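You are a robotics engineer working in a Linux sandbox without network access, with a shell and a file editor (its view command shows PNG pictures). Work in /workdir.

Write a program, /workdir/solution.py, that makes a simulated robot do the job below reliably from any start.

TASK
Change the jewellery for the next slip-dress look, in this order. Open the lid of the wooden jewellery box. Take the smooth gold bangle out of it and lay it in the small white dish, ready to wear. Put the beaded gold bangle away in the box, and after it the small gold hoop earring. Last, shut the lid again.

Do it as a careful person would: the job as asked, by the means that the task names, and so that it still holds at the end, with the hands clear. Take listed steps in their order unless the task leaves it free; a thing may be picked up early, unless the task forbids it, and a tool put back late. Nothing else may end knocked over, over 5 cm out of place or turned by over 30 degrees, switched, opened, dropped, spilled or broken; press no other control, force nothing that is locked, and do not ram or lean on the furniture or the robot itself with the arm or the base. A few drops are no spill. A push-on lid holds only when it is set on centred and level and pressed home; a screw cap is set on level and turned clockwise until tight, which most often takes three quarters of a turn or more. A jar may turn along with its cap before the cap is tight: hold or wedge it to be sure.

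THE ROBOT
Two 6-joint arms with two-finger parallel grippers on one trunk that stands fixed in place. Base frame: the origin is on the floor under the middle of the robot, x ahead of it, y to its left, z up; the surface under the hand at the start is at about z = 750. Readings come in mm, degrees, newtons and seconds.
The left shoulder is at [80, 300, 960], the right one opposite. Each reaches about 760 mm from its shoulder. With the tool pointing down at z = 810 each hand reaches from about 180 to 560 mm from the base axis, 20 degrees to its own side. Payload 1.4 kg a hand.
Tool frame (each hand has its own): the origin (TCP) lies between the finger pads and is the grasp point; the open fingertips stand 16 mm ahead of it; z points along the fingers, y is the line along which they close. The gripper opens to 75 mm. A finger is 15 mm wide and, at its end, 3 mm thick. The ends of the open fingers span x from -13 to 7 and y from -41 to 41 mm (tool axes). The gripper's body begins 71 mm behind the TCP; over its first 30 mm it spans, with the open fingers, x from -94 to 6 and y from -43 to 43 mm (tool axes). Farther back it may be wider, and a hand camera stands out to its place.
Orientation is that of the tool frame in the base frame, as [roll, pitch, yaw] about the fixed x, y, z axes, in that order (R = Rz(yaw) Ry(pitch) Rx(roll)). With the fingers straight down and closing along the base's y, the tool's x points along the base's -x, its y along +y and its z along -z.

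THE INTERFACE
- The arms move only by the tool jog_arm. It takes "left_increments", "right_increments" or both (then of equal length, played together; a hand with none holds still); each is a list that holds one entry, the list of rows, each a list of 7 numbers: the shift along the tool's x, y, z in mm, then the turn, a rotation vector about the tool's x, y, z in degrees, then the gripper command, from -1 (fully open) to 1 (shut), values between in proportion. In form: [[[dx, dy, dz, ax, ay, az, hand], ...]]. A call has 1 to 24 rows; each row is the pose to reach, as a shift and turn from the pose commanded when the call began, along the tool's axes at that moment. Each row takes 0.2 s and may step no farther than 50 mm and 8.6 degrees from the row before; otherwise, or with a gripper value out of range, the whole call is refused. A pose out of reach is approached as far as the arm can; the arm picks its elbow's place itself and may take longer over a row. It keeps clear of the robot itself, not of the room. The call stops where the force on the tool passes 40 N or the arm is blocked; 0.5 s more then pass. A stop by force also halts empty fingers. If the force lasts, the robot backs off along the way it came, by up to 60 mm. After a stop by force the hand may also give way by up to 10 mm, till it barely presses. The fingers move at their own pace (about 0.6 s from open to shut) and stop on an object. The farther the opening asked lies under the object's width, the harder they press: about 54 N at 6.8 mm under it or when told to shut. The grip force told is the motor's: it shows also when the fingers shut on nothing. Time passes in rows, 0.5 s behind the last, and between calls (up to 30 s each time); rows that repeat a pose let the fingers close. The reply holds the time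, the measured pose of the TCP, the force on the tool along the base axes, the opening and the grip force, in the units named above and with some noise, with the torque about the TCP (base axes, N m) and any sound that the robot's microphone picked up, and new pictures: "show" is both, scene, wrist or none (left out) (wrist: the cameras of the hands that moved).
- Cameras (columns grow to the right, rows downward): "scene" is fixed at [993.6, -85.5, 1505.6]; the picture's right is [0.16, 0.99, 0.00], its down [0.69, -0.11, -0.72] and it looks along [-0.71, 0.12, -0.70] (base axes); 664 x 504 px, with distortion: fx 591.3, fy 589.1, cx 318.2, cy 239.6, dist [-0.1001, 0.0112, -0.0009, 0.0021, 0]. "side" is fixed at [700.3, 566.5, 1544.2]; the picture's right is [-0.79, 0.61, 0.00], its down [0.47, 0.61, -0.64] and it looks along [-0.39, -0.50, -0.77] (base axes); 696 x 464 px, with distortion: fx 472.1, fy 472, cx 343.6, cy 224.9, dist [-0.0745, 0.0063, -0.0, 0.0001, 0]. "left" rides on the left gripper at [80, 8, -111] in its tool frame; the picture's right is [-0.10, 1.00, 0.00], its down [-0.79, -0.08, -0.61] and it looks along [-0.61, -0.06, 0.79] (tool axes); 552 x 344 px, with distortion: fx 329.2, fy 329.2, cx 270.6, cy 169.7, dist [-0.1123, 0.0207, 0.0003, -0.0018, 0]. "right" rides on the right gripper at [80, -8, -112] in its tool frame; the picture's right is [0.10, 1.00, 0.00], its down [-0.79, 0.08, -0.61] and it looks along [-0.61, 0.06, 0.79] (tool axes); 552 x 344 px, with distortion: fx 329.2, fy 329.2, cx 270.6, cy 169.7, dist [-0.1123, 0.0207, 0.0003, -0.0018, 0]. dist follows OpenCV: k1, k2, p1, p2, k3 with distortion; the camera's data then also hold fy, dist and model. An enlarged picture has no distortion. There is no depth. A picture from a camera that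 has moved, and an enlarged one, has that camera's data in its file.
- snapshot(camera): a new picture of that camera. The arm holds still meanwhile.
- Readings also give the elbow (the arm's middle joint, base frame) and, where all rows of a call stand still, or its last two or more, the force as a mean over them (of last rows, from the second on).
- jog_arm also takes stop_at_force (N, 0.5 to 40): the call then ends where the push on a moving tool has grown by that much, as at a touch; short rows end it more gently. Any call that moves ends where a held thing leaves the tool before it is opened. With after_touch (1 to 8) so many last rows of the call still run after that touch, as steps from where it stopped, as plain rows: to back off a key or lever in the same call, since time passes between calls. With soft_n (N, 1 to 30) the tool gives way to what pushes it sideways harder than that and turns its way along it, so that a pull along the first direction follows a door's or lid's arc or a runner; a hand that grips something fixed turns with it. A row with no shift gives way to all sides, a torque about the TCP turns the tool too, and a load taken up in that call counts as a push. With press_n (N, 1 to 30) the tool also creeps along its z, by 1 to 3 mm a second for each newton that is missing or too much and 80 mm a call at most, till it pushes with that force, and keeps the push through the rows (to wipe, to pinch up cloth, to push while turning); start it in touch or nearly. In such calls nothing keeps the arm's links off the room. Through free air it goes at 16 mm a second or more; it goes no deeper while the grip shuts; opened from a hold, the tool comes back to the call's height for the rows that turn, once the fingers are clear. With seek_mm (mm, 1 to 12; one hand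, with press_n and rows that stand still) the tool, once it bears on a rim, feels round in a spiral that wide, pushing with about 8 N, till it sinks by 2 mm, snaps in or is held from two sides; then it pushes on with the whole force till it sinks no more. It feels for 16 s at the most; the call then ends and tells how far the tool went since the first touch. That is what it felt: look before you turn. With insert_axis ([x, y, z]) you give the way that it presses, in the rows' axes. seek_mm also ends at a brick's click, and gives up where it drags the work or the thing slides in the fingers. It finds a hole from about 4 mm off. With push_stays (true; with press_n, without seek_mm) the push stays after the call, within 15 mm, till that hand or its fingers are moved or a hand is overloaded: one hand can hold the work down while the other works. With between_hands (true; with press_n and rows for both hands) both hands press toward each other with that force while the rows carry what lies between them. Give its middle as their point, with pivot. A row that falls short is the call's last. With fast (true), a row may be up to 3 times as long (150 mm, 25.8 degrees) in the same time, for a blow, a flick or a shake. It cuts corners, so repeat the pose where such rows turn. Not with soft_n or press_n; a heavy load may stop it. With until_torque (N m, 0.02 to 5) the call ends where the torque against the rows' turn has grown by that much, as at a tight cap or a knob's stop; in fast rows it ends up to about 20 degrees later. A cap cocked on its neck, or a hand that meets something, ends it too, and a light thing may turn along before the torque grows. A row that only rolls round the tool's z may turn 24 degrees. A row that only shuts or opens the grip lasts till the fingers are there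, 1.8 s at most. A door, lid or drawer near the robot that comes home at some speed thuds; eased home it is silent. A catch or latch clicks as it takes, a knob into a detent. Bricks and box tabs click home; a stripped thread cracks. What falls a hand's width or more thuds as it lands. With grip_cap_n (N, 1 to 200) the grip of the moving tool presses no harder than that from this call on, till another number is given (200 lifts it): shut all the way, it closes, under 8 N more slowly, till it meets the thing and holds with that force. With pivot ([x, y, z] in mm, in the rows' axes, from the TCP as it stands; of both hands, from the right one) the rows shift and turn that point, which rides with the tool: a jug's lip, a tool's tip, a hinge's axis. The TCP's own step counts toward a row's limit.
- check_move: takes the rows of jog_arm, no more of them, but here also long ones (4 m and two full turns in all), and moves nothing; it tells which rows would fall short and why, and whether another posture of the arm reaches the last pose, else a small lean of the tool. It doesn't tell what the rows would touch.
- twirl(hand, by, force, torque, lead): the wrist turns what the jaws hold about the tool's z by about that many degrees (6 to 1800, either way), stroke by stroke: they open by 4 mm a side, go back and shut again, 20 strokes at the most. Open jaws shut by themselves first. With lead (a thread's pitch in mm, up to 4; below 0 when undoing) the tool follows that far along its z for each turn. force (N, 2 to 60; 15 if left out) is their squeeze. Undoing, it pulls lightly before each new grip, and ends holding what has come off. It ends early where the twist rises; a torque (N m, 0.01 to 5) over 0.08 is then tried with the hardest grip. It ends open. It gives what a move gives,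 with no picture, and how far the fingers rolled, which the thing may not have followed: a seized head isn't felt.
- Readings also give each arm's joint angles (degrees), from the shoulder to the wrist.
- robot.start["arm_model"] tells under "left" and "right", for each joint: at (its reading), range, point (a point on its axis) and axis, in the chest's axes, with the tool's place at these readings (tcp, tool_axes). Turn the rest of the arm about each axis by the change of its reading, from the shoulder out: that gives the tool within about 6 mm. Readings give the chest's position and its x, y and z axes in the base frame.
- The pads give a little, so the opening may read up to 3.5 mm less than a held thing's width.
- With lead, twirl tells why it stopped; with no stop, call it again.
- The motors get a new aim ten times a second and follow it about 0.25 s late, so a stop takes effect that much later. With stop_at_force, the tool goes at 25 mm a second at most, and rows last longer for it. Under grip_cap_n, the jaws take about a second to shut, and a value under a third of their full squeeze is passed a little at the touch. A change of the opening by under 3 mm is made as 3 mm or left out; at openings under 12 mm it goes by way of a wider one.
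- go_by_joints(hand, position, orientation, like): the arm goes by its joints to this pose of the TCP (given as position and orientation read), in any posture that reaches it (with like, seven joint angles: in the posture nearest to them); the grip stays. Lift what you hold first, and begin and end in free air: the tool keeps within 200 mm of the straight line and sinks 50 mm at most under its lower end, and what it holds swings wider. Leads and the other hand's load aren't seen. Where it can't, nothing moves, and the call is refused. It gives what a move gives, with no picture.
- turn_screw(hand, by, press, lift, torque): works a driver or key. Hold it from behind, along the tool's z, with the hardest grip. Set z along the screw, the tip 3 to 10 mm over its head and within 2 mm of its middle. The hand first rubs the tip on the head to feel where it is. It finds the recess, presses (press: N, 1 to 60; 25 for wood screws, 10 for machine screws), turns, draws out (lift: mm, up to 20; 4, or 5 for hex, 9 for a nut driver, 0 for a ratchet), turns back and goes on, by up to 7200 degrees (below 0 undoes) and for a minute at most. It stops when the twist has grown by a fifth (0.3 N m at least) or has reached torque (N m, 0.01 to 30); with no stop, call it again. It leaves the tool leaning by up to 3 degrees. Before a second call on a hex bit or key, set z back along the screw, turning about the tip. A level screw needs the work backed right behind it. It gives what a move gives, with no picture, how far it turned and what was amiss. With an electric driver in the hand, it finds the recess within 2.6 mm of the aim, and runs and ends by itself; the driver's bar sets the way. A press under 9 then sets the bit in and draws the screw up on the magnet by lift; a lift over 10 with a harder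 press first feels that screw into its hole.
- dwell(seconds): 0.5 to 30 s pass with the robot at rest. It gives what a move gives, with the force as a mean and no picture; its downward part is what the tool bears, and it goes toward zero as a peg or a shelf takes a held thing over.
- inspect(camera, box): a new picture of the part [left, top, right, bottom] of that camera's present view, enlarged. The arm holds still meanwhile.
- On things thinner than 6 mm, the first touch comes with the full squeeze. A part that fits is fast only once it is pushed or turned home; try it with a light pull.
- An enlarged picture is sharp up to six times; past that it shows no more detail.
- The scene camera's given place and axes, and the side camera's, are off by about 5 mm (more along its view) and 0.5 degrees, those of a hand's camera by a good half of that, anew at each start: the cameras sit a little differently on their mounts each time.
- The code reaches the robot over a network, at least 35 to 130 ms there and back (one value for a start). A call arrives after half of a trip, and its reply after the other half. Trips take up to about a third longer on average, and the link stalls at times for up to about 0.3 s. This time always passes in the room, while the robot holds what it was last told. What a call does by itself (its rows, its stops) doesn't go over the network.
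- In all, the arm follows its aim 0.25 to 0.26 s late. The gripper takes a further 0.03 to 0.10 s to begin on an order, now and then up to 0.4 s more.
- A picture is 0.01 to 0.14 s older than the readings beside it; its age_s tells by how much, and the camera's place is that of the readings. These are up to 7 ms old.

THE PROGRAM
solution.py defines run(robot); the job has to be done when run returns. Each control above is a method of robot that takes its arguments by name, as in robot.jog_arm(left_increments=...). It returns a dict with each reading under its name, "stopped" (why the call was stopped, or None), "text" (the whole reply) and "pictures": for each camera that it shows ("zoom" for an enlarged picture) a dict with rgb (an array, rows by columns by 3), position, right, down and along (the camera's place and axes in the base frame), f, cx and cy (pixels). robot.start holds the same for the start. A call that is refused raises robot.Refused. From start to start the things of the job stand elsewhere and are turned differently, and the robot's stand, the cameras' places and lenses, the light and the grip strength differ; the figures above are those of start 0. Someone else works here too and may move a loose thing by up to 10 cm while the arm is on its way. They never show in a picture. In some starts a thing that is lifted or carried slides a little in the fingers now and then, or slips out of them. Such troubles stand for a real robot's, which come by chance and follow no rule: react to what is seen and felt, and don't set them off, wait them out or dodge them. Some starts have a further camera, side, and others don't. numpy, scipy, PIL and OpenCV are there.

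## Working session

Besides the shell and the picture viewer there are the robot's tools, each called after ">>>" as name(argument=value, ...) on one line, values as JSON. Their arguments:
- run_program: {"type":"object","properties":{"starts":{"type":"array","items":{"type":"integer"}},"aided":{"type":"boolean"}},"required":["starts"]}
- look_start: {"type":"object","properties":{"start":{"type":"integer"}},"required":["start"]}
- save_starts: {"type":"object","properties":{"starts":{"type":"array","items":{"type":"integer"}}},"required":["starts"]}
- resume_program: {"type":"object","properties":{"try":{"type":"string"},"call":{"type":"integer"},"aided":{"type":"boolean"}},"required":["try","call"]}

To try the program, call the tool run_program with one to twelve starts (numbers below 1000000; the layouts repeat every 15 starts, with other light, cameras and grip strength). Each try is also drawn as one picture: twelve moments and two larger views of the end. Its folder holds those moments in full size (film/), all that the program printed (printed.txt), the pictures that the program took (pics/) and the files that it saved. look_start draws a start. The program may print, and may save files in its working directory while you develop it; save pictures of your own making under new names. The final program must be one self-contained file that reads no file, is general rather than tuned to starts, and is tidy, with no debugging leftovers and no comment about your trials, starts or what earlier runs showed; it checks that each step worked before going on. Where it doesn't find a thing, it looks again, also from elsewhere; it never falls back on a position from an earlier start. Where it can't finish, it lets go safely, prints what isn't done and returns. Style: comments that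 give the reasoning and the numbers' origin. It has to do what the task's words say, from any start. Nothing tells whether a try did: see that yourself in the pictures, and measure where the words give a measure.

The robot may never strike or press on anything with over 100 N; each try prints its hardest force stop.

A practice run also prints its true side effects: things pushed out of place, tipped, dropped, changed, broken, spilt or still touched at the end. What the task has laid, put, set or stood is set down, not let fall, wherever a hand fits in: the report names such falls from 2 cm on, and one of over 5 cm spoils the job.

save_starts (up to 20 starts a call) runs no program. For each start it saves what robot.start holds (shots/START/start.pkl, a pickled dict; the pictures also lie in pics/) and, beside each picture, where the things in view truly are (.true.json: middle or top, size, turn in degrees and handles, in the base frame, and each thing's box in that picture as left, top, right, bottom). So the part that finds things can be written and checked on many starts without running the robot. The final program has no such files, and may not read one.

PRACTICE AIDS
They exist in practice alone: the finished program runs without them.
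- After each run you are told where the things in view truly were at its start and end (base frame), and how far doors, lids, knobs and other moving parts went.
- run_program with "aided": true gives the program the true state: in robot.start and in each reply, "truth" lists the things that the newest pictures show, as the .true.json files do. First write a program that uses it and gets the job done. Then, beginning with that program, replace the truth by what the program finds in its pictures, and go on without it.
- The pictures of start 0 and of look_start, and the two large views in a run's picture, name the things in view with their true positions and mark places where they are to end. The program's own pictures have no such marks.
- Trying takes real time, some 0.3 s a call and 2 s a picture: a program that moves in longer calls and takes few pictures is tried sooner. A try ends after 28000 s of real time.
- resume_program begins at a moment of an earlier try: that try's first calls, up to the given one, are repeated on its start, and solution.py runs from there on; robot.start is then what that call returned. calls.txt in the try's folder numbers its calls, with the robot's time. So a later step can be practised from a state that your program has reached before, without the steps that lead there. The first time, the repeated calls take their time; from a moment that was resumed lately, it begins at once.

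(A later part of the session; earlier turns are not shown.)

```bash
cd /workdir; cat dev/p1_base.py; cat dev/p2_box.py
```

```text
from collections import namedtuple
from itertools import product

import cv2
import numpy as np
from scipy.linalg import block_diag
from scipy.ndimage import gaussian_filter1d, map_coordinates, uniform_filter1d
from scipy.optimize import minimize
from scipy.spatial.transform import Rotation

TABLE = 750.0
UP = np.array([0.0, 0.0, 1.0])


class Trouble(Exception):
    """A step that cannot be done."""


class Setback(Trouble):
    """A stopped arm, a slip or a blocked way: worth another go."""


# ---------------------------------------------------------------------------------------------
# Poses: 4 x 4 matrices, mm and degrees
# ---------------------------------------------------------------------------------------------

def turn(rotvec):
    return cv2.Rodrigues(np.radians(np.asarray(rotvec, float)))[0]


def rotvec_of(R):
    return np.degrees(Rotation.from_matrix(R).as_rotvec())


def pose(p=(0, 0, 0), R=np.eye(3)):
    T = np.eye(4)
    T[:3, :3], T[:3, 3] = R, p
    return T


def about(point, rotvec, shift=(0, 0, 0)):
    """A turn about a point, then a shift."""
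    R = turn(rotvec)
    return pose(np.asarray(point) - R @ point + shift, R)


def inv(T):
    return pose(-T[:3, :3].T @ T[:3, 3], T[:3, :3].T)


def apply(T, points):
    return np.asarray(points, float) @ T[:3, :3].T + T[:3, 3]


def gap(A, B):
    """Shift and turn (base axes) that lead from pose A to pose B."""
    return np.r_[B[:3, 3] - A[:3, 3], rotvec_of(B[:3, :3] @ A[:3, :3].T)]


def between(A, B, s):
    d = gap(A, B) * s
    return pose(A[:3, 3] + d[:3], turn(d[3:]) @ A[:3, :3])


def raised(T, by):
    return pose(UP * by) @ T


def nearest_rotation(M):
    u, _, v = np.linalg.svd(np.asarray(M, float))
    return u @ v


def heading(degrees):
    return np.array([np.cos(np.radians(degrees)), np.sin(np.radians(degrees)), 0.0])


def attitude(yaw, lean, bank=0.0):
    """Fingers down, camera facing along yaw, then the fingers swung forward by lean and sideways
    by bank. The lean is about the closing line, so it leaves both tips at one height."""
    return turn([0, 0, yaw]) @ turn([bank, 0, 0]) @ turn([0, -lean, 0]) @ np.diag([-1.0, 1, -1])


def tool_at(point, R, tool_point):
    """The tool pose that brings a point of the tool to a point in the room."""
    return pose(np.asarray(point, float) - R @ np.asarray(tool_point, float), R)


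# ---------------------------------------------------------------------------------------------
# Pictures
# ---------------------------------------------------------------------------------------------

class View:
    """A picture with its camera."""

    def __init__(self, picture):
        self.rgb = picture["rgb"]
        self.height, self.width = self.rgb.shape[:2]
        axes = np.transpose([picture["right"], picture["down"], picture["along"]])
        self.T = pose(picture["position"], nearest_rotation(axes))
        self.f = np.array([picture["f"], picture.get("fy", picture["f"])], float)
        self.centre = np.array([picture["cx"], picture["cy"]], float)
        self.dist = np.array(picture.get("dist", np.zeros(5)), float)
        self.hidden = np.zeros((self.height, self.width), np.uint8)
        self.blocks = []

    def distort(self, n):
        x, y = n[..., 0], n[..., 1]
        r2 = np.minimum(x * x + y * y, 1.6)  # the polynomial folds back far outside the picture
        k1, k2, p1, p2 = self.dist[:4]
        g = 1 + k1 * r2 + k2 * r2 * r2
        return np.stack([x * g + 2 * p1 * x * y + p2 * (r2 + 2 * x * x),
                         y * g + p1 * (r2 + 2 * y * y) + 2 * p2 * x * y], -1)

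    def project(self, points, T=None):
        c = apply(inv(self.T if T is None else T), points)
        return self.distort(c[..., :2] / np.maximum(c[..., 2:], 1.0)) * self.f + self.centre

    def rays(self, pixels, T=None):
        seen = (np.asarray(pixels, float) - self.centre) / self.f
        n = seen.copy()
        for _ in range(8):
            n += seen - self.distort(n)
        R = (self.T if T is None else T)[:3, :3]
        return np.concatenate([n, np.ones(n.shape[:-1] + (1,))], -1) @ R.T

    def inside(self, pixels, margin=0):
        limit = np.array([self.width, self.height]) - 1 - margin
        return ((pixels >= margin) & (pixels <= limit)).all(-1)

    def outline(self, points, grow=0):
        """Mask of the convex hull of points in the room."""
        mask = np.zeros((self.height, self.width), np.uint8)
        hull = cv2.convexHull(np.clip(self.project(points), -3000, 3000).round().astype(np.int32))
        cv2.fillConvexPoly(mask, hull, 1)
        if grow:
            cv2.polylines(mask, [hull], True, 1, 2 * grow + 1)
        return mask


def sample(image, pixels):
    return map_coordinates(image, [pixels[..., 1], pixels[..., 0]], order=1, mode="nearest")


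# ---------------------------------------------------------------------------------------------
# The box. Its frame: origin under its middle, x from the tab to the hinge, z up.
# ---------------------------------------------------------------------------------------------

HINGE = np.array([60.0, 0.0, 50.0])
LID_OPEN = 105.0
# Lower corner, upper corner, radius of the edges, whether it swings with the lid.
BOX_PARTS = [((-60, -85, 0), (60, 85, 50), 2.5, False),
             ((-60, -85, 50), (60, 85, 58), 1.5, True),
             ((-78, -15, 51), (-58, 15, 57), 1.5, True)]
INSIDE, BOX_FLOOR, BOX_RIM = np.array([54.0, 79.0]), 6.0, 50.0  # half sizes and heights
WALLS = [((-60, -85, 0), (-54, 85, 50)), ((54, -85, 0), (60, 85, 50)),
         ((-60, -85, 0), (60, -79, 50)), ((-60, 79, 0), (60, 85, 50))]


def box_frame(x, y, yaw):
    return pose([x, y, TABLE], turn([0, 0, yaw]))


def lid_swing(angle):
    return about(HINGE, [0, angle, 0])


def corners(low, high):
    return np.array([[x, y, z] for x in (low[0], high[0]) for y in (low[1], high[1])
                     for z in (low[2], high[2])], float)


def box_blocks(angle):
    """The parts shrunk by their edge radius: a rounded block is such a core, grown again."""
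    return [(np.add(low, r), np.subtract(high, r), r, lid_swing(angle if swings else 0))
            for low, high, r, swings in BOX_PARTS]


def box_obstacles(frame, angle):
    """The hollow box with its lid, as blocks in the room."""
    parts = [(np.array(low), np.array(high), 0, np.eye(4)) for low, high in WALLS]
    return [(low, high, r, frame @ T) for low, high, r, T in parts + box_blocks(angle)[1:]]


def clearance(blocks, points):
    """The least distance from the points to the blocks."""
    least = np.inf
    for low, high, r, T in blocks:
        local = apply(inv(T), points)
        outside = np.maximum(np.maximum(low - local, local - high), 0)
        least = min(least, np.sqrt((outside ** 2).sum(-1).min()) - r)
    return least


def first_hit(blocks, origin, rays, grown=False):
    """How far along each ray the first block lies (inf: none)."""
    nearest = np.full(rays.shape[:-1], np.inf)
    for low, high, r, T in blocks:
        o, d = apply(inv(T), origin), rays @ T[:3, :3] + 1e-9
        a, b = (low - r * grown - o) / d, (high + r * grown - o) / d
        enter, leave = np.minimum(a, b).max(-1), np.maximum(a, b).min(-1)
        nearest = np.where((enter < leave) & (enter > 0), np.minimum(enter, nearest), nearest)
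    return nearest


def box_contour(T, angle):
    """Points on the box's outline (box frame) for a camera at T, their outward normals, and
    whether they swing with the lid."""
    blocks, points, normals, swings = box_blocks(angle), [], [], []
    for (low, high, r, part), spec in zip(blocks, BOX_PARTS):
        c = corners(low, high)
        for i, j in [(i, i | bit) for bit in (1, 2, 4) for i in range(8) if not i & bit]:
            n = max(1, int(np.linalg.norm(c[j] - c[i]) / 4))
            line = apply(part, c[i] + np.outer((np.arange(n) + 0.5) / n, c[j] - c[i]))
            out = np.cross(line - T[:3, 3], part[:3, :3] @ (c[j] - c[i]))
            out /= np.linalg.norm(out, axis=1, keepdims=True)
            out *= np.sign(out[0] @ (line[0] - apply(part, (low + high) / 2)))
            reach = ((apply(part, c) - line[0]) @ out[0]).max()
            if reach < 0.01:  # the whole block lies on one side of this edge
                points.append(line + r * out)
                normals.append(out)
                swings += [spec[3]] * n
    points, normals = np.vstack(points), np.vstack(normals)
    free = np.isinf(first_hit(blocks, T[:3, 3], points + 1.6 * normals - T[:3, 3], grown=True))
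    return points[free], normals[free], np.array(swings)[free]


def box_edges(view, T, angle, reach):
    """Search up to reach steps across the expected outline for the change from wood to table; a
    step is a pixel, or a millimetre where that is more. Gives the outline's points in view,
    whether each swings with the lid, the pixel found for it, the step across the outline there,
    and whether the change was clear."""
    points, out, swings = box_contour(T, angle)
    pixels = view.project(points, T)
    normal = view.project(points + out, T) - pixels
    normal /= np.minimum(np.linalg.norm(normal, axis=1, keepdims=True), 1) + 1e-9
    keep = view.inside(pixels, 4) & (sample(view.hidden, pixels) == 0)
    points, swings, pixels, normal = points[keep], swings[keep], pixels[keep], normal[keep]
    steps = np.arange(-reach - 2, reach + 2.1, 0.5)
    lines = pixels[:, None] + steps[:, None] * normal[:, None]
    a = view.rgb.astype(np.float32)
    drop = -2 * gaussian_filter1d(sample(a[..., 0] - a[..., 2], lines), 2, axis=1, order=1)
    drop[(sample(view.hidden, lines) > 0) | ~view.inside(lines)] = 0
    drop[:, :3] = drop[:, -3:] = 0
    rows, best = np.arange(len(points)), np.clip(drop.argmax(1), 1, len(steps) - 2)
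    before, peak, after = drop[rows, best - 1], drop[rows, best], drop[rows, best + 1]
    offset = steps[best] + 0.25 * (before - after) / (before - 2 * peak + after - 1e-9)
    good = (peak > 3) & (before > 0) & (after > 0)  # 3 grey levels a step: above the grain
    return points, swings, pixels + np.where(good, offset, 0)[:, None] * normal, normal, good


def wood_map(view):
    """+1 on light wood, -1 elsewhere, 0 behind the fingers. Relative to the brightness, the wood
    has 0.1 to 0.25 more green over blue than the grey things, which show the camera's cast."""
    a = cv2.GaussianBlur(view.rgb, (0, 0), 1).astype(np.float32)
    red, green = ((a[..., k] - a[..., 2]) / (a.max(-1) + 25) for k in (0, 1))
    grey = (np.abs(red) < 0.2) & (a.min(-1) > 80) & (a.max(-1) < 250)
    wood = (green > (np.median(green[grey]) if grey.any() else 0) + 0.08) & (red > green)
    return np.where(view.hidden > 0, 0, 2.0 * wood - 1).astype(np.float32)


def spot_box(view, angle, near=None):
    """Rough place (x, y, yaw) of the box, anywhere in reach or near a guess, and its match: the
    share of wood inside its outline less that in a band around it (2 at best)."""
    middle = np.r_[(480, 0) if near is None else near[:2], TABLE]
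    scale = min(1, np.linalg.norm(middle - view.T[:3, 3]) / view.f[0] / 3)  # 3 mm a pixel will do
    wood = cv2.resize(wood_map(view), None, fx=scale, fy=scale, interpolation=cv2.INTER_AREA)
    parts = np.array([apply(T, corners(low - r, high + r))
                      for low, high, r, T in box_blocks(angle)[:2]])

    def match(place):
        pixels = (view.project(apply(box_frame(*place), parts)) + 0.5) * scale - 0.5
        if not view.inside(pixels[0].mean(0) / scale):
            return -2.0
        mask = np.zeros(wood.shape, np.uint8)
        for part in np.clip(pixels, -2000, 2000):
            cv2.fillConvexPoly(mask, cv2.convexHull((part * 16).astype(np.int32)), 1, shift=4)
        band = cv2.dilate(mask, np.ones((11, 11), np.uint8)) > mask
        return wood[mask > 0].mean() - (wood[band].mean() if band.any() else 1)

    if near is None:
        grid = [(x, y, yaw) for x in range(320, 660, 30) for y in range(-300, 301, 30)
                for yaw in (-45, 0, 45)]
    else:  # someone may have moved it by 100 mm
        grid = [np.add(near, (x, y, yaw)) for x in range(-120, 121, 20)
                for y in range(-120, 121, 20) for yaw in (-25, 0, 25)]
    start = np.array(max(grid, key=match), float)
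    fit = minimize(lambda place: -match(place), start, method="Nelder-Mead",
                   options={"initial_simplex": start + np.vstack([np.zeros(3), 12 * np.eye(3)]),
                            "xatol": 0.5, "fatol": 0.002})
    x, y, yaw = fit.x
    return np.array([x, y, (yaw + 90) % 180 - 90]), -fit.fun
```

```bash
cd /workdir; cat dev/p3_things.py; cat dev/p4_hand.py
```

```text
# ---------------------------------------------------------------------------------------------
# The jewellery and the dish: outlines of known size, slid over the picture of a plane
# ---------------------------------------------------------------------------------------------

Ring = namedtuple("Ring", "name radius wire")  # radii of the hoop's middle line and of its wire
Find = namedtuple("Find", "at score seen yaw")
SMOOTH = Ring("smooth bangle", 31.0, 3.0)
BEADED = Ring("beaded bangle", 33.0, 5.0)
EARRING = Ring("earring", 15.8, 2.2)
DISH_AXES, DISH_RIM = np.array([52.5, 45.0]), 17.0
SPOKES = np.array([heading(a) for a in range(0, 360, 10)])


def ring_points(ring, frame):
    """Points round the outside of a ring that lies in a frame's xy plane."""
    return apply(frame, np.vstack([SPOKES * (ring.radius + ring.wire) + sign * ring.wire * UP
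                                   for sign in (-1, 1)]))


def read_at(view, image, points):
    """The image's values at points in the room; NaN where they are out of sight."""
    pixels, eye = view.project(points), view.T[:3, 3]
    values = sample(image, pixels)
    values[~view.inside(pixels) | (sample(view.hidden, pixels) > 0)
           | (first_hit(view.blocks, eye, points - eye, grown=True) < 1)] = np.nan
    return values


def flatten(view, image, plane, half, step):
    """The image as seen on a square grid in a plane."""
    line = np.arange(-half, half + step / 2, step)
    grid = apply(plane, np.stack(np.broadcast_arrays(line[:, None], line, 0), -1))
    blur = 0.4 * step * view.f[0] / np.linalg.norm(plane[:3, 3] - view.T[:3, 3])
    return grid, read_at(view, cv2.GaussianBlur(image, (0, 0), max(blur, 0.6)), grid)


def slide(flat, margin, offsets):
    """For each offset (in grid steps), the values at that offset from every inner grid point."""
    n = len(flat) - 2 * margin
    return np.array([flat[i:i + n, j:j + n]
                     for i, j in np.round(offsets[:, :2]).astype(int) + margin])


def best_place(grid, margin, votes, avoid):
    """Votes (-1 to 1, NaN if unseen) of the points of an outline, for each of its places."""
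    total, places = np.nansum(votes, 0), grid[margin:-margin, margin:-margin]
    for point in avoid:
        total[np.linalg.norm((places - point)[..., :2], axis=-1) < 20] = -len(votes)
    i, j = np.unravel_index(total.argmax(), total.shape)
    seen = np.isfinite(votes[:, i, j]).sum()
    return places[i, j], total[i, j] / max(seen, 1), seen / len(votes), (i, j)


def match_ring(view, ring, plane, half, step, avoid=()):
    """The best place for a ring within half mm of the plane's origin. Gold has more green over
    blue than the table, the dish or the wood, so the wire must top both of its sides in that."""
    a = view.rgb.astype(np.float32)
    ray = apply(inv(plane), view.T[:3, 3])
    # Seen at a slant, the wire covers a wider strip of the plane.
    wide = np.hypot(1, SPOKES @ ray / ray[2])[:, None].clip(1, 2.5)
    blur = max(step, 1.5 * np.linalg.norm(ray) / view.f[0], 1.5)
    side, half_wire = (ring.wire + blur) * wide, 0.45 * ring.wire * wide
    margin = int((ring.radius + side.max()) / step) + 1
    grid, flat = flatten(view, a[..., 1] - a[..., 2], plane, (margin + half // step) * step, step)
    inner, *wire, outer = (slide(flat, margin, SPOKES * (ring.radius + d) / step)
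                           for d in (-side, -half_wire, 0, half_wire, side))
    ridge = sum(wire) / 3 - np.maximum(inner, outer)
    votes = np.maximum(ridge / (np.abs(ridge) + 8), -0.3)  # 8 grey levels: clear of the grain
    at, score, seen, (i, j) = best_place(grid, margin, votes, avoid)
    # The earring is open over 70 degrees: that is the stretch with the least gold.
    arc = uniform_filter1d(np.nan_to_num(ridge[:, i, j], nan=15), 7, mode="wrap")
    return Find(at, score, seen, 10.0 * arc.argmin())


def ring_scores(view, ring, frames):
    """How well a ring matches the view in each of many frames, at any slant."""
    a = cv2.GaussianBlur(view.rgb, (0, 0), 1).astype(np.float32)
    out = SPOKES @ frames[:, :3, :3].transpose(0, 2, 1)
    wire = frames[:, None, :3, 3] + ring.radius * out
    across = np.cross(np.cross(frames[:, None, :3, 2], out), wire - view.T[:3, 3])
    across /= np.linalg.norm(across, axis=-1, keepdims=True)
    on, beside = (np.mean([read_at(view, a[..., 1] - a[..., 2], wire + d * across) for d in ds], 0)
                  for ds in (np.array([-0.6, 0, 0.6]) * ring.wire, np.array([-1, 1]) * (ring.wire + 2)))
    votes = np.maximum((on - beside) / (np.abs(on - beside) + 15), -0.3)
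    return np.nansum(votes, 1) / np.maximum(np.isfinite(votes).sum(1), 1)


def ripple(view, middle):
    """By how many per cent the brightness along a bangle swings in step with 18 beads."""
    angles = np.arange(0, 360, 2)
    circles = middle + np.multiply.outer(np.arange(29, 38, 2), [heading(a) for a in angles])
    light = 100 * np.log(read_at(view, view.rgb.mean(-1) + 20, circles))
    change = np.nan_to_num(light - np.roll(light, 5, axis=1)) / 2  # over half a bead
    power = (np.abs(np.fft.rfft(change)[:, 17:20]) ** 2).sum(1).mean()
    return 2 * np.sqrt(power) / max(np.isfinite(light).sum(1).mean(), 1)


def match_dish(view, middle, half, step, avoid=()):
    """The best place and turn for the dish. It is white on pale grey, so only its rim tells:
    outside it is darker or bluer, and inside it is smooth and nearly colourless."""
    a = view.rgb.astype(np.float32) + 10
    plane = pose([middle[0], middle[1], TABLE + DISH_RIM])
    blur = max(1.2 * step, 1.5 * np.linalg.norm(plane[:3, 3] - view.T[:3, 3]) / view.f[0], 2.0)
    margin = int((DISH_AXES[0] + blur) / step) + 1
    size = (margin + half // step) * step
    grid, light = flatten(view, 100 * np.log(a.mean(-1)), plane, size, step)  # in per cent
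    tint = flatten(view, 100 * (a[..., 0] - a[..., 2]) / a.mean(-1), plane, size, step)[1]
    finds = []
    for yaw in range(0, 180, 15):
        R = turn([0, 0, yaw])[:2, :2]
        rim, out = SPOKES[:, :2] * DISH_AXES @ R.T, SPOKES[:, :2] @ R.T
        (l0, l1, l2), (t0, t1, t2) = ([slide(flat, margin, (rim + d * blur * out) / step)
                                       for d in (-2.6, -0.8, 1)] for flat in (light, tint))
        edge = np.maximum(l1 - l2, 2 * (t1 - t2)) - 0.5 * np.abs(l1 - l0) - 2 * np.abs(t1 - t0) - 2
        votes = edge / (np.abs(edge) + 3)  # 3 per cent: clear of the grain
        votes[np.abs(t0) > 22] = -0.5
        finds.append(Find(*best_place(grid, margin, votes, avoid)[:3], yaw))
    return max(finds, key=lambda find: find.score * find.seen)


def is_bare(view, spot, radius, table):
    """Whether a disc is all in sight, free of edges, and of the colour that the table has round a
    point known to be on it. Shadows are soft, and change the brightness more than the tint."""
    a = 100 * np.log(cv2.GaussianBlur(view.rgb, (0, 0), 1.2).astype(np.float32) + 20)  # per cent
    disc = np.multiply.outer(np.linspace(0.1, 1, 10), SPOKES)
    here, usual = (np.array([read_at(view, a[..., k], at + size * disc) for k in range(3)])
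                   for at, size in ((spot, radius), (table, 50)))
    if np.isnan(here).any() or np.isnan(usual).all():
        return False
    red, green, blue = np.median(here, (1, 2)) - np.nanmedian(usual, (1, 2))
    return (np.abs(np.diff(here[2], 2, axis=0)).max() < 6
            and abs(blue) < 45 and abs(green - blue) < 4 and abs(red - blue) < 10)


# ---------------------------------------------------------------------------------------------
# One arm with its gripper and camera
# ---------------------------------------------------------------------------------------------

FULL_OPENING = 75.0
# A finger in the tool's axes, as the hand cameras show it: z, far edge x, thickness. The near
# edge runs straight at x = 6, so its end is the lowest point of a hand that leans forward.
FINGER = [(16, -4, 3), (-8, -23, 6), (-48, -55, 22), (-71, -94, 24)]
TIP = np.array([6.0, 0.0, 16.0])
TIP_MARK = (5.0, 1.5, 14.0)  # middle of a tip's last 40 square pixels: x, y past the pad, z
# Behind the fingers: the gripper's body, the wrist's two motors, the camera and its stalk.
HAND_PARTS = [((-94, -43, -101), (6, 43, -71)), ((-78, -34, -140), (-10, 34, -101)),
              ((-118, -45, -275), (-5, 45, -140)), ((62, -24, -130), (98, 24, -94)),
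              ((-10, -12, -140), (62, 12, -112))]
# Friction leaves each joint behind its command, in the way it last moved. These degrees are two
# thirds of that lag: making up for all of it would overshoot.
JOINT_LAG = np.array([0.07, 0.5, 0.47, 0.25, 0.2, 0.2])
# The joints give under the hand's weight: degrees for each mm that a degree would lower it.
SAG = np.array([0, 0.2, 0.2, 0.5, 0.3, 0])
# What calibration estimates, with the spread expected of each.
SPREAD = np.r_[15, 15, 5, 0.1,  # the box: x, y, yaw (these take up the first joint's zero), lid
               0.01, 2, 2, 2, 2, 3.5,  # zero errors of the joints
               np.full(12, 0.65),  # their errors that go with the sine and cosine of the angle
               4, 0.5, 0.5,  # height and two tilts of the arm's foot
               0.25, 0.25, 0.25,  # turn of the camera on its mount
               0.3]  # share by which the sag differs from SAG
BOX, LID, ZERO, SINE, COSINE, FOOT, MOUNT, SOFT = np.split(np.arange(len(SPREAD)),
                                                           [3, 4, 10, 16, 22, 25, 28])
PLAY = np.array([0.5, 0.5, 0.5, 0.12, 0.12, 0.12])  # left over in each single view: mm, degrees


def surface(low, high, spacing=14.0):
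    """Points all over the faces of a block."""
    lines = [np.linspace(a, b, int((b - a) / spacing) + 2) for a, b in zip(low, high)]
    points = np.stack(np.meshgrid(*lines), -1).reshape(-1, 3)
    return points[((points == low) | (points == high)).any(1)]


HAND_BODY = np.vstack([surface(low, high, 14 if high[2] > -140 else 22) for low, high in HAND_PARTS])


def hand_points(opening):
    """Points on the hand, close enough together that no wall of the box fits between them."""
    z = np.linspace(16, -71, 12)
    far, thick = (np.interp(-z, -np.array(FINGER)[:, 0], np.array(FINGER)[:, k]) for k in (1, 2))
    return np.vstack([HAND_BODY] + [np.c_[6 + s * (far - 6), sign * (opening / 2 + thick), z]
                                    for s in (0, 0.25, 0.5, 0.75, 1) for sign in (-1, 1)])


def tip_pixel(bright, guess):
    """Middle of the last 40 dark square pixels of a finger; a middle doesn't shift with blur."""
    u, v = np.round(guess).astype(int)
    window = bright[v - 30:v + 34, u - 36:u + 36]
    dark = window < (np.percentile(window, 4) + np.percentile(window, 75)) / 2
    labels = cv2.connectedComponents(dark.astype(np.uint8))[1]
    rows, columns = np.nonzero(labels == np.bincount(labels[-1], labels[-1] > 0).argmax())
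    u, v = u - 36 + int(columns[rows <= rows.min() + 2].mean()), v - 30 + rows.min()
    window = bright[v - 4:v + 10, u - 12:u + 13].astype(float)
    high, low = np.median(window[:3]), np.percentile(window, 4)
    cover = np.clip((high - window) / max(high - low, 1), 0, 1)
    cover[cover < 0.12] = 0
    per_row = cover.sum(1)
    cover *= np.clip((40 - np.cumsum(per_row) + per_row) / (per_row + 1e-6), 0, 1)[:, None]
    rows, columns = np.indices(cover.shape)
    total = cover.sum() + 1e-9
    return np.array([(cover * columns).sum() / total + u - 12, (cover * rows).sum() / total + v - 4])


class Held:
    """A ring in the fingers. pinch is a frame (in the tool's axes) on its wire, with y toward its
    middle and z up; taken_at is the pose at which the fingers shut."""

    def __init__(self, ring, pinch, taken_at):
        self.ring, self.pinch, self.taken_at = ring, pinch, taken_at
        self.frame = self.swung(np.zeros(3))

    def swung(self, rotvec):
        return self.pinch @ pose(R=turn(rotvec)) @ pose([0, self.ring.radius, 0])


class Hand:
    """Poses are true ones (readings corrected by the calibration) unless named as read."""

    def __init__(self, robot, side):
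        self.robot, self.side = robot, side
        model = robot.start["arm_model"][side]
        real = [i for i, axis in enumerate(model["axis"]) if np.linalg.norm(axis) > 0.5]
        chest = pose(robot.start["chest position"],
                     nearest_rotation(np.transpose(robot.start["chest axes"])))
        self.q0, self.limits = np.array(model["at"])[real], np.array(model["range"])[real]
        self.points = apply(chest, np.array(model["point"])[real])
        self.axes = np.array(model["axis"])[real] @ chest[:3, :3].T
        self.axes /= np.linalg.norm(self.axes, axis=1, keepdims=True)
        self.tool0 = chest @ pose(model["tcp"], nearest_rotation(np.transpose(model["tool_axes"])))
        self.weighs_at = apply(self.tool0, [-40, 0, -120])  # about the middle of the hand
        self.state, self.covariance = np.zeros(len(SPREAD)), np.diag(SPREAD ** 2.0)
        self.state[BOX] = (2000, 0, 0)  # not seen yet: in nobody's way
        self.q, self.way, self.grip = self.q0, np.zeros(6), -1.0
        self.held = None
        self.note(robot.start)
        self.home = pose([-60, 0, 40]) @ self.read
        self.mount = inv(self.read) @ View(robot.start["pictures"][side]).T
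        self.mount_shift = np.zeros(3)

    # --- kinematics

    def chain(self, q):
        """The motion of the last link from its place at the start, and the joints' axes."""
        T, points, axes = np.eye(4), [], []
        for point, axis, angle in zip(self.points, self.axes, q - self.q0):
            points.append(apply(T, point))
            axes.append(T[:3, :3] @ axis)
            T = T @ about(point, axis * angle)
        return T, np.array(points), np.array(axes)

    def forward(self, q):
        return self.chain(q)[0] @ self.tool0

    def solve(self, T, q):
        """Joint angles for a pose as read, and the error left (mm; a degree counts as 3 mm)."""
        weight = np.array([1, 1, 1, 3, 3, 3.0])
        for _ in range(20):
            now, points, axes = self.chain(q)
            now = now @ self.tool0
            error = gap(now, T) * weight
            if np.abs(error).max() < 0.02:
                break
            J = np.hstack([np.radians(np.cross(axes, now[:3, 3] - points)), axes]).T * weight[:, None]
            step = np.linalg.solve(J.T @ J + 0.02 * np.eye(6), J.T @ error)
            q = np.clip(q + step * min(1, 25 / np.abs(step).max()), *self.limits.T)
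        return q, np.linalg.norm(error)

    def misreading(self, q, state):
        """True joint angles less their readings."""
        T, points, axes = self.chain(q)
        lift = np.radians(np.cross(axes, apply(T, self.weighs_at) - points))[:, 2]
        return (state[ZERO] + state[SINE] * np.sin(np.radians(q))
                + state[COSINE] * np.cos(np.radians(q)) - (1 + state[SOFT]) * SAG * lift)

    def foot(self, state):
        height, roll, pitch = state[FOOT]
        return about(self.points[0], [roll, pitch, 0], UP * height)

    def true_pose(self, q, state):
        return self.foot(state) @ self.forward(q + self.misreading(q, state))

    def joints_for(self, T, q):
        """Joint readings, near q, at which the tool truly stands at T, and the error left."""
        true, error = self.solve(inv(self.foot(self.state)) @ T, q)
        q = true - self.misreading(true, self.state)
        return true - self.misreading(q, self.state), error

    def reaches(self, *poses, elbow=26):
        """In reach with room to spare: a nearly straight elbow follows its commands badly."""
        q = self.q0
        for T in poses:
            q, error = self.joints_for(T, q)
            spare = np.minimum(q - self.limits[:, 0], self.limits[:, 1] - q)
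            if error > 0.5 or (spare < [4, 4, elbow, 4, 4, 4]).any():
                return False
        return True

    @property
    def pose(self):
        return self.true_pose(self.q, self.state)

    def bearing(self, point):
        """Direction from the arm's foot to a point, in degrees."""
        d = np.asarray(point)[:2] - self.points[0, :2]
        return np.degrees(np.arctan2(d[1], d[0]))

    # --- the box, as this arm has measured it

    @property
    def box(self):
        return box_frame(*self.state[BOX])

    @property
    def lid(self):
        return float(np.clip(self.state[LID[0]], 0, LID_OPEN))

    @property
    def obstacles(self):
        return box_obstacles(self.box, self.lid)

    def doubt_box(self, shift, yaw, lid):
        """Allow for the box and its lid having moved by about this much."""
        self.covariance[:4, :4] += np.diag(np.square([shift, shift, yaw, lid]))

    def room(self, *poses, opening=None):
        """How far the hand and its load stay from the box at these poses."""
        body = hand_points(self.opening if opening is None else opening)
        if self.held:
            body = np.vstack([body, ring_points(self.held.ring, self.held.frame)])
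        return clearance(self.obstacles, np.vstack([apply(T, body) for T in poses]))

    # --- motion

    def note(self, reply):
        angles = reply[self.side + "_orientation"]
        self.read = pose(reply[self.side + "_position"],
                         Rotation.from_euler("xyz", angles, degrees=True).as_matrix())
        self.q = self.solve(self.read, self.q)[0]
        self.opening, self.stopped = reply[self.side + "_opening"], reply.get("stopped")

    def jog(self, rows, **options):
        rows = [[float(v) for v in row] + [float(self.grip)] for row in rows]
        self.note(self.robot.jog_arm(**{self.side + "_increments": [rows]}, **options))
        if self.held and self.opening < 0.6 * self.held.ring.wire:
            log("SLIP", self.stopped, self.opening, self.pose[:3, 3], TRUTH(self.held.ring))  # DEV
            self.held, self.stopped = None, "the ring has slipped out"
        if self.stopped:
            log("STOP", self.stopped, self.opening, self.pose[:3, 3])  # DEV
            self.way = np.zeros(6)
            raise Setback("the %s arm was stopped: %s" % (self.side, self.stopped))

    def move(self, *poses, step=30.0):
        """Go straight from pose to pose, at most step mm a row. Each joint is commanded ahead by
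        its friction lag, so that it comes to rest on target."""
        path, last, q = [], self.pose, self.q
        for T in poses:
            d, ahead = gap(last, T), self.joints_for(T, q)[0]
            # Joints trail unequally, so fast ones would bend the path: 6 degrees a row at most.
            turned = max(np.linalg.norm(d[3:]), np.abs(ahead - q).max())
            n = int(max(np.linalg.norm(d[:3]) / step, turned / 6.0)) + 1
            path += [between(last, T, (i + 1) / n) for i in range(n)]
            last, q = T, ahead
        while path:
            q, rows = self.q, [np.zeros(6)]
            commanded = inv(self.forward(q + JOINT_LAG * self.way))
            while path and len(rows) < 24:
                ahead = self.joints_for(path[0], q)[0]
                way = np.clip(self.way + (ahead - q) / 0.15, -1, 1)
                row = gap(np.eye(4), commanded @ self.forward(ahead + JOINT_LAG * way))
                d = row - rows[-1]
                part = max(np.linalg.norm(d[:3]) / 48, np.linalg.norm(d[3:]) / 8.2)  # row limits
                if part > 1:
                    rows.append(rows[-1] + d / part)
                else:
                    rows.append(row)
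                    q, self.way = ahead, way
                    path.pop(0)
            self.jog(rows[1:] + rows[-1:])

    def settle(self, T, step=20.0):
        """Move to T and correct; friction allows no better than about 2 mm."""
        for _ in range(3):
            self.move(T, step=step)
            if np.linalg.norm(gap(self.pose, T)[:3]) < 2.0:
                break

    def is_free(self, A, B, margin):
        steps = np.linspace(0, 1, int(np.linalg.norm(gap(A, B)) / 12) + 2)
        return self.room(*[between(A, B, s) for s in steps]) >= margin

    def ways_out(self, T, margin):
        """Poses above T, drawn back toward the arm's foot or leaning more, each with a cost."""
        ways = [(0, T)]
        for rise, back, lean in product((0, 35, 80, 130, 180), (0, 50, 120), (0, 20)):
            out = pose(rise * UP - back * heading(self.bearing(T[:3, 3]))) @ T
            out = out @ pose(R=turn([0, -lean, 0]))
            # Nearer than x = 230 the hand would be under the robot's shoulders.
            if out[0, 3] > 230 and self.reaches(out, elbow=12) and self.is_free(T, out, margin):
                ways.append((rise + back / 2 + lean + 1, out))
        return ways

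    def travel(self, T):
        """Go to T by a low way that keeps off the box. Both ends are above the flat things on the
        table, and no part of the way is lower."""
        here, step = self.pose, 22.0 if self.held else 30.0
        margin = min(15, self.room(here) - 1, self.room(T) - 1)
        if self.is_free(here, T, margin):
            return self.move(T, step=step)
        for margin in (margin, min(margin, 6) - 2):
            pairs = product(self.ways_out(here, margin), self.ways_out(T, margin))
            for (first, A), (last, B) in sorted(pairs, key=lambda pair: pair[0][0] + pair[1][0]):
                if self.is_free(A, B, margin):
                    log("   way", first, last, margin)  # DEV
                    return self.move(*[P for cost, P in ((first, A), (last, B)) if cost], T, step=step)
        raise Setback("the %s arm finds no free way" % self.side)

    def set_fingers(self, opening, force=200, rows=3):
        self.grip = 1 - 2 * opening / FULL_OPENING
        self.jog(np.zeros((rows, 6)), grip_cap_n=force)
        return self.opening

    # --- the hand's camera

    def camera_pose(self, q, state):
        """The mount's turn is taken about the fingertips, whose place in the picture is known."""
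        return (self.true_pose(q, state)
                @ about([TIP_MARK[0], 0, TIP_MARK[2]], state[MOUNT], self.mount_shift) @ self.mount)

    def place_view(self, view):
        """Give a picture its calibrated camera, and mark what the hand and a ring hide."""
        view.T, view.blocks = self.camera_pose(view.q, self.state), self.obstacles
        tool = self.true_pose(view.q, self.state)
        view.hidden = view.outline(apply(tool, corners((-94, -75, -75), (7, 75, -55))))
        for sign in (-1, 1):
            for pair in zip(FINGER, FINGER[1:]):
                points = [(x, sign * (view.opening / 2 + y), z) for z, far, thick in pair
                          for x in (6, far) for y in (0, thick)]
                view.hidden |= view.outline(apply(tool, points), grow=3)
        if view.ring is not None:
            view.hidden |= view.outline(view.ring, grow=6)
        return view

    def look(self):
        view = View(self.robot.snapshot(camera=self.side)["pictures"][self.side])
        view.q = self.solve(view.T @ inv(self.mount), self.q)[0]
        view.opening, view.ring = self.opening, None
        return self.place_view(view)

    def see_held(self, view):
        """Measure how the ring sits in the fingers: it swivels and tips as they shut."""
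        held, tool, view.blocks = self.held, self.true_pose(view.q, self.state), []
        swings = np.array(list(product(range(-18, 19, 3), range(-36, 37, 4), range(-30, 31, 3))))
        scores = ring_scores(view, held.ring, np.array([tool @ held.swung(s) for s in swings]))
        # Drooping looks much like swivelling but is rarer; near ties are averaged.
        weights = np.exp((scores - (swings[:, 0] / 100) ** 2) / 0.02)
        held.frame = held.swung(weights @ swings / weights.sum())
        log("  in hand %.2f" % scores.max(), weights @ swings / weights.sum())  # DEV
        view.ring = ring_points(held.ring, tool @ held.frame)
        self.place_view(view)

    def aim(self, target, R, distance, above=10.0):
        """A pose that shows the target so many degrees above the picture's middle, which is
        clear of the fingers."""
        ray = self.mount[:3, :3] @ turn([above, 0, 0]) @ UP
        return tool_at(target, R, self.mount[:3, 3] + distance * ray)

    def find_mount(self, views):
        """Where the camera truly sits, from where it sees the two fingertips. The fingers stay
        put while the background changes, so the brightest of all pictures shows them cleanly."""
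        bright = np.max([view.rgb.max(-1) for view in views], 0)
        view, half = views[0], views[0].opening / 2 + TIP_MARK[1]
        tips = np.array([[TIP_MARK[0], sign * half, TIP_MARK[2]] for sign in (-1, 1)])
        rays = view.rays([tip_pixel(bright, p) for p in view.project(tips, self.mount)], self.mount)
        across = [np.eye(3) - np.outer(d, d) / (d @ d) for d in rays]
        place = np.linalg.solve(sum(across), across[0] @ tips[0] + across[1] @ tips[1])
        shift = place - self.mount[:3, 3]
        if np.linalg.norm(across[0] @ (place - tips[0])) < 1.5 and np.linalg.norm(shift) < 16:
            self.mount_shift = shift

    def fit_box(self, view, start, reaches, both):
        """Fit box, lid and calibration to the box's outline in one view, from a first guess at
        box and lid: a step of a Kalman filter. Gives the share of the outline that agrees (with
        both, that of box or lid, whichever is worse), the new state and its covariance."""
        n = len(self.state)

        def camera(x):  # in the box's frame; the last six numbers are this view's own play
            T = self.camera_pose(view.q, x[:n])
            return inv(box_frame(*x[BOX])) @ about(T[:3, 3], x[n + 3:], x[n:n + 3]) @ T

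        prior = np.r_[self.state, np.zeros(6)]
        stiffness = np.linalg.inv(block_diag(self.covariance, np.diag(PLAY ** 2)))
        x = np.r_[start, prior[4:]]
        for reach in reaches:
            angle = x[LID[0]]
            points, swings, pixels, normals, found = box_edges(view, camera(x), angle, reach)
            if found.sum() < 25:
                return 0.0, None, None

            def misfit(x):
                swung = apply(lid_swing(x[LID[0]] - angle), points)
                seen = view.project(np.where(swings[:, None], swung, points), camera(x))
                return ((seen - pixels) * normals).sum(1) / (normals ** 2).sum(1)

            J = np.transpose([misfit(x + 0.01 * e) for e in np.eye(n + 6)] - misfit(x)) / 0.01
            for _ in range(3):
                r = misfit(x)
                # Neighbouring points err alike, so each counts as if it were 1.5 steps unsure.
                weight = found / (1 + (r / (reach / 4)) ** 2) / 1.5 ** 2
                H = stiffness + J.T @ (J * weight[:, None])
                x = x - np.linalg.solve(H, J.T @ (weight * r) + stiffness @ (x - prior))
        agrees = found & (np.abs(misfit(x)) < 1.2)
        parts = (swings, ~swings) if both else (swings | ~swings,)
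        share = min(agrees[part].mean() for part in parts if part.sum() >= 12)
        view.fit = (share, len(agrees), swings.sum(), x[n:], pixels, agrees)  # DEV
        return share, x[:n], np.linalg.inv(H)[:n, :n]

    def see_box(self, view, lids=()):
        """Bring box, lid and calibration up to date from a view; False if it doesn't show the box.
        lids: other angles to try where the lid isn't as expected."""
        share, state, covariance = self.fit_box(view, self.state[:4], (9, 6, 4, 3, 3), len(lids))
        if share < 0.7:
            # Perhaps it isn't where it was: search for it, with no trust in the old place.
            trust = self.covariance.copy()
            self.doubt_box(60, 20, 30 if len(lids) else 0)
            spots = [(*spot_box(view, lid, self.state[BOX]), lid) for lid in (self.lid, *lids)]
            for place, match, lid in sorted(spots, key=lambda spot: -spot[1])[:2]:
                other = self.fit_box(view, np.r_[place, lid], (12, 8, 5, 3, 3), len(lids))
                if other[0] > share + 0.12:
                    share, state, covariance = other
            self.covariance = trust
        if share < 0.55:
            return False
        self.state, self.covariance = state, covariance
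        self.place_view(view)
        return True
```

```bash
cd /workdir; sed -n 1,330p dev/p5_job.py
```

```text
# ---------------------------------------------------------------------------------------------
# The job
# ---------------------------------------------------------------------------------------------

DISH = "dish"
# The point of the lid's tab that is gripped (box frame). The fingertips reach 11 mm past it, which
# leaves them 4 mm from the lid.
TAB = np.array([-75.0, 0.0, 54.0])
TAB_WIDTH = 30.0
PADS = np.array([1.0, 0.0, 11.0])  # the middle of the pads' last 10 mm (tool frame)
# A ring is taken by its wall, one finger inside: the bangles are too wide for the gripper. side
# is +1 or -1: the way along the tool's y from the grip to the ring's middle.
Grasp = namedtuple("Grasp", "hand yaw lean bank side")


def opening_for(ring):
    """9 mm of air on each side of the wire covers the errors of sight and motion."""
    return 2 * ring.wire + 18


def outward(grasp):
    """The way from the ring's middle to the gripped wall."""
    return heading(grasp.yaw - 90 * grasp.side)


def flat_on(ring, lean):
    """Whether all of a finger's 15 mm end gets down to the middle of the wire. If not, only its
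    corner pinches, and a thin wire may spring out."""
    return 15 * np.sin(np.radians(lean)) < 1.25 * ring.wire


def grasp_pose(ring, middle, grasp):
    """The fingertips level with the ring's underside, their pinch abreast of its middle."""
    back = 7.0 if flat_on(ring, grasp.lean) else 3.0
    tip = middle + ring.radius * outward(grasp) - back * heading(grasp.yaw) - ring.wire * UP
    return tool_at(tip, attitude(grasp.yaw, grasp.lean, grasp.bank), TIP)


def in_box(hand, point, margin=0.0):
    return (np.abs(apply(inv(hand.box), point)[:2]) < INSIDE - margin).all()


def apart(a, b):
    return np.linalg.norm(a[:2] - b[:2])


def hover_over(hand, T):
    """Straight above a pose, with the fingertips over the box's rim or 40 mm over the table."""
    tip = apply(T, TIP)
    return raised(T, max(0, TABLE + (BOX_RIM + 22 if in_box(hand, tip) else 40) - tip[2]))


def cross_rays(sights, height):
    """The point nearest to the lines of sight (eye, point, error in mm), about at a height."""
    A = np.outer(UP, UP) / 3.0 ** 2  # the calibration knows heights to about 3 mm
    b = A @ UP * height
    for eye, point, error in sights:
        d = point - eye
        across = (np.eye(3) - np.outer(d, d) / (d @ d)) / error ** 2
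        A, b = A + across, b + across @ eye
    return np.linalg.solve(A, b)


class Job:
    def __init__(self, robot):
        self.robot = robot
        self.hands = [Hand(robot, side) for side in ("left", "right")]
        self.cameras = [name for name in ("scene", "side") if name in robot.start["pictures"]]
        self.busy = None  # the hand that is out over the table
        self.known = {}  # where each thing was last seen

    # --- sharing the table between the arms

    def use(self, hand):
        """One arm works at a time; the other waits at home."""
        if self.busy not in (None, hand):
            self.busy.travel(self.busy.home)
        self.busy = hand
        return hand

    def nearest_first(self, point):
        return sorted(self.hands, key=lambda hand: apart(hand.points[0], point))

    def preferring(self, hand, point):
        return sorted(self.nearest_first(point), key=lambda each: each is not hand)

    def see_box(self, hand, view, lids=()):
        """Measure the box again; it is light and slides. The other arm learns of the change."""
        before = hand.state[:4].copy()
        hand.doubt_box(2, 1, 2)
        seen = hand.see_box(view, lids)
        log("   box", seen, hand.state[:4], hand.state[:4] - before, getattr(view, "fit", [0])[:3], TRUTH("jewellery box lid")["now"])  # DEV
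        for other in self.hands:
            if other is not hand:
                other.state[:4] += hand.state[:4] - before
                other.doubt_box(2, 1, 2)
        return seen

    def fixed_views(self):
        self.use(None)
        for name in self.cameras:
            yield View(self.robot.snapshot(camera=name)["pictures"][name])

    def go_and_look(self, hand, target, distance, yaws, leans, bank=0.0, above=10.0, see=()):
        """Look at a point from the first attitude that is in reach and clear of the box, and from
        which the box hides none of the points in see. None if there is no such attitude."""
        for lean, yaw, farther in product(leans, yaws, (0, 40, 80)):
            T = hand.aim(target, attitude(yaw, lean, bank), distance + farther, above)
            eye = (T @ hand.mount)[:3, 3]
            if apply(T, TIP)[2] < TABLE + 55 or hand.room(T) < 18:
                continue
            if len(see) and (first_hit(hand.obstacles, eye, see - eye) < 1).mean() > 0.15:
                continue
            if hand.reaches(T):
                self.use(hand).travel(T)
                return hand.look()
        return None

    # --- the box and its lid

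    def box_views(self):
        """Pictures that may show the box: the fixed cameras', then the hands' from high up."""
        yield from self.fixed_views()
        for hand in self.hands:
            target = np.array([470, 0.2 * hand.points[0, 1], TABLE])
            view = self.go_and_look(hand, target, 420, [hand.bearing(target)], range(0, 40, 5))
            if view:
                yield view

    def find_box(self):
        for view in self.box_views():
            place, match = spot_box(view, 0)
            if match > 1.3:
                return place
        raise Trouble("the box is nowhere to be seen")

    def calibrate(self, hand):
        """The readings are off by millimetres and degrees, far too much for an earring. The shut
        box has a known size and stands on the table, so views of it from several sides calibrate
        the arm, and place the box as that arm has to reach it."""
        inward = -np.sign(hand.points[0, 1])
        for swing in (0, -15, 15):
            target = apply(hand.box, [0, 0, 30])
            views = [self.go_and_look(hand, target, distance,
                                      [hand.bearing(target) + inward * yaw + swing],
                                      range(lean, lean + 30, 4), inward * bank)
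                     for yaw, lean, bank, distance in [(0, 0, 0, 330), (35, -10, 0, 300),
                                                       (30, 15, 12, 300), (-30, 10, -12, 290),
                                                       (-45, -5, 8, 320), (-10, 30, 0, 290)]]
            views = [view for view in views if view]
            if views:
                hand.find_mount(views)
            good = sum(hand.see_box(hand.place_view(view)) for view in views)
            log("cal", hand.side, good, hand.mount_shift, hand.state[:10], ["%.2f" % v.fit[0] for v in views if hasattr(v, "fit")])  # DEV
            if good >= 3:
                return
            hand.state[BOX] = self.find_box()
            hand.doubt_box(15, 5, 0)
        raise Trouble("the %s hand's camera doesn't make out the box" % hand.side)

    def get_ready(self):
        first, second = self.hands
        first.state[BOX] = second.state[BOX] = self.find_box()
        self.calibrate(first)
        second.state[BOX] = first.state[BOX]
        self.calibrate(second)
        # The arms' errors explain up to 40 mm between their measures; more, and it was moved.
        if apart(first.state, second.state) > 40:
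            first.state[BOX] = second.state[BOX]
            first.doubt_box(20, 5, 0)

    def measure_lid(self, hand):
        """The lid's angle, from a slanting view that shows it against the table."""
        inward = -np.sign(hand.points[0, 1])
        for slant, distance in [(45, 350), (20, 400), (65, 380), (0, 460), (35, 480), (45, 350)]:
            before = hand.state[BOX]
            view = self.go_and_look(hand, apply(hand.box, [10, 0, 55]), distance,
                                    [before[2] + inward * slant], range(0, 40, 5), above=4)
            hand.doubt_box(0, 0, 5)
            if view and self.see_box(hand, view, lids=range(0, 106, 15)):
                if apart(hand.state, before) < 10:
                    return hand.lid
                hand.doubt_box(8, 3, 0)  # it has been moved: a second view makes sure
        raise Trouble("the box is out of sight")

    def tab_pose(self, hand, angle, lean, clear=False):
        """The pose that grips the tab, or that is drawn back clear of it."""
        return tool_at(apply(hand.box @ lid_swing(angle), TAB), attitude(hand.state[2], lean),
                       PADS + 34 * clear * UP)

    def swing_lid(self, hand, goal, lean, wary):
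        """Pinch the tab by its sides and lead it round the hinge. The tab turns between the pads,
        so the hand keeps its attitude; leaning forward keeps its body off the open lid."""
        self.use(hand).set_fingers(TAB_WIDTH + 25)
        hand.travel(self.tab_pose(hand, hand.lid, lean, clear=True))
        before = hand.state[:4].copy()
        seen = self.see_box(hand, hand.look())
        if (wary and not seen) or np.abs(hand.state[:4] - before).max() > 10:
            raise Setback("the box has moved")
        try:
            T = self.tab_pose(hand, hand.lid, lean)
            hand.settle(T, step=10)
            # 10 N holds the light lid and still lets the tab turn.
            width = hand.set_fingers(0, force=10, rows=8)
            log("tab", width, gap(T, hand.pose))  # DEV
            # A grip that is off by more would jam the lid and drag the box along.
            if abs(width - TAB_WIDTH) < 4 and np.hypot(*gap(T, hand.pose)[[0, 2]]) < 5.5:
                # The last degrees go in small rows, so that the lid comes home without a thud,
                # and one degree too far, which the soft arm turns into a light push.
                ease = goal + np.sign(hand.lid - goal) * np.array([8, 5, 3, 1.5, 0.5, 0, -1])
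                arc = np.linspace(hand.lid, ease[0], int(abs(hand.lid - goal) / 5) + 2)[1:]
                hand.move(*[self.tab_pose(hand, a, lean) for a in np.r_[arc, ease]], step=14)
        finally:
            # However far the hand got, that is about where the lid is now.
            x, _, z = apply(inv(hand.box) @ hand.pose, PADS) - HINGE
            tab = TAB - HINGE
            for each in self.hands:
                each.state[LID] = np.degrees(np.arctan2(z, -x) - np.arctan2(tab[2], -tab[0]))
            log("swung", hand.opening, hand.state[LID])  # DEV
            hand.set_fingers(TAB_WIDTH + 25)
            hand.move(self.tab_pose(hand, hand.lid, lean, clear=True), step=12)

    def set_lid(self, goal):
        """Open or shut the lid, and see that it is."""
        for attempt in range(6):
            hands = self.nearest_first(self.hands[0].box[:3, 3])
            hand, lean = next(((hand, lean) for hand in hands for lean in (38, 44, 32, 50)
                               if hand.reaches(*[self.tab_pose(hand, angle, lean, clear) for angle
                                                 in (0, 50, LID_OPEN) for clear in (0, 1)])),
                              (None, None))
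            if hand is None:
                raise Trouble("the lid's tab is out of reach")
            try:
                if attempt or not goal:
                    self.free_hand()
                    # Open: past upright, out of the hand's way. Shut: as near as can be seen.
                    if abs(self.measure_lid(hand) - goal) < (10 if goal else 1.2):
                        return
                # The close view is the poorer one: its failing only counts every other time.
                self.swing_lid(hand, goal, lean, wary=attempt % 2 == 0)
            except Setback as setback:
                log("SETBACK", setback)  # DEV
                print("Trying again:", setback)
        raise Trouble("the lid doesn't follow")

    # --- finding the dish and the rings

    def rest_height(self, hand, thing, point):
        if thing is DISH:
            return TABLE + DISH_RIM
        in_dish = DISH in self.known and apart(self.known[DISH].at, point) < 25
        return TABLE + thing.wire + (BOX_FLOOR if in_box(hand, point) else 6 if in_dish else 0)

    def matches(self, hand, view, thing, near, half):
        """The places within half mm of a point where a view shows the thing, the best first."""
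        avoid = []
        for _ in range(2):
            at = near
            for reach, step in [(half, 3.0 if thing is DISH else 2.0), (6, 0.6)]:
                at = np.r_[at[:2], self.rest_height(hand, thing, at)]
                find = (match_dish(view, at, reach, step, avoid) if thing is DISH else
                        match_ring(view, thing, pose(at), reach, step, avoid))
                at = find.at
            log("   match", thing[0], find.at, "%.2f %.2f" % (find.score, find.seen), find.yaw, thing in (SMOOTH, BEADED) and "%.1f" % ripple(view, at))  # DEV
            # Clutter scores up to 0.35 as a dish and 0.15 as a ring; the things, 0.5 or more.
            enough = 0.38 if thing is DISH else 0.22
            if find.score < enough + 0.08 or find.score * find.seen < enough:
                return
            avoid.append(at)
            # The bangles are nearly of a size. From close by, beads ripple by 12 per cent or
            # more, and a smooth wire by 4 at most.
            if (thing in (DISH, EARRING) or np.linalg.norm(at - view.T[:3, 3]) > 500
                    or (ripple(view, at) > 8) == (thing is BEADED)):
                yield find

    def guesses(self, thing):
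        """Places worth a close look: the last known, then what the fixed cameras show, then the
        inside of the box, then what the hands' cameras show as they go over the table."""
        if thing in self.known:
            yield self.known[thing].at
        hand = self.hands[0]
        others = [find.at for other, find in self.known.items() if other not in (thing, DISH)]
        for view in self.fixed_views():
            view.blocks = hand.obstacles
            finds = [find for y in (-220, 220) for find in
                     self.matches(hand, view, thing, np.array([450, y, TABLE]), 260)]
            finds.sort(key=lambda find: any(apart(find.at, at) < 40 for at in others) - find.score)
            yield from (find.at for find in finds)
        if thing is not DISH:
            yield apply(hand.box, [0, 0, BOX_FLOOR])
        for y, x in product((150, 330, -150, -330, 0), (360, 540)):
            target = np.array([x, y, TABLE])
            hand = self.nearest_first(target)[0]
            view = self.go_and_look(hand, target, 400, [hand.bearing(target)], range(-10, 40, 5))
            if view:
                yield from (find.at for find in self.matches(hand, view, thing, target, 240))

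    def close_view(self, hand, thing, at):
        """See a thing from as nearly above as the arm can: an error in height matters least."""
        yaws = hand.bearing(at) + np.array([0, 25, -25, 50, -50])
        outline = at + SPOKES * (DISH_AXES[1] if thing is DISH else thing.radius)
        view = (self.go_and_look(hand, at, 300 if in_box(hand, at) else 270, yaws,
                                 range(-12, 40, 6), see=outline)
                or self.go_and_look(hand, at, 300, yaws, range(-12, 52, 6)))
        if view and in_box(hand, at):
            self.see_box(hand, view)
        return view

    def find(self, thing, hand=None):
        """Gives the hand that has seen the thing from close by, and its view. The hand that is
        named looks if it can, else the nearer one."""
        for guess in self.guesses(thing):
            for _ in range(3):
                hands = self.preferring(hand, guess)
                guess = np.r_[guess[:2], self.rest_height(hands[0], thing, guess)]
                for seer in hands:
                    view = self.close_view(seer, thing, guess)
                    if view:
                        break
                find = view and next(self.matches(seer, view, thing, guess, 150), None)
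                if not find:
                    break
                self.known[thing] = find
                if apart(find.at, guess) < 35:
                    return seer, view
                guess = find.at
        raise Trouble("the %s is nowhere to be seen" % (thing if thing is DISH else thing.name))
```

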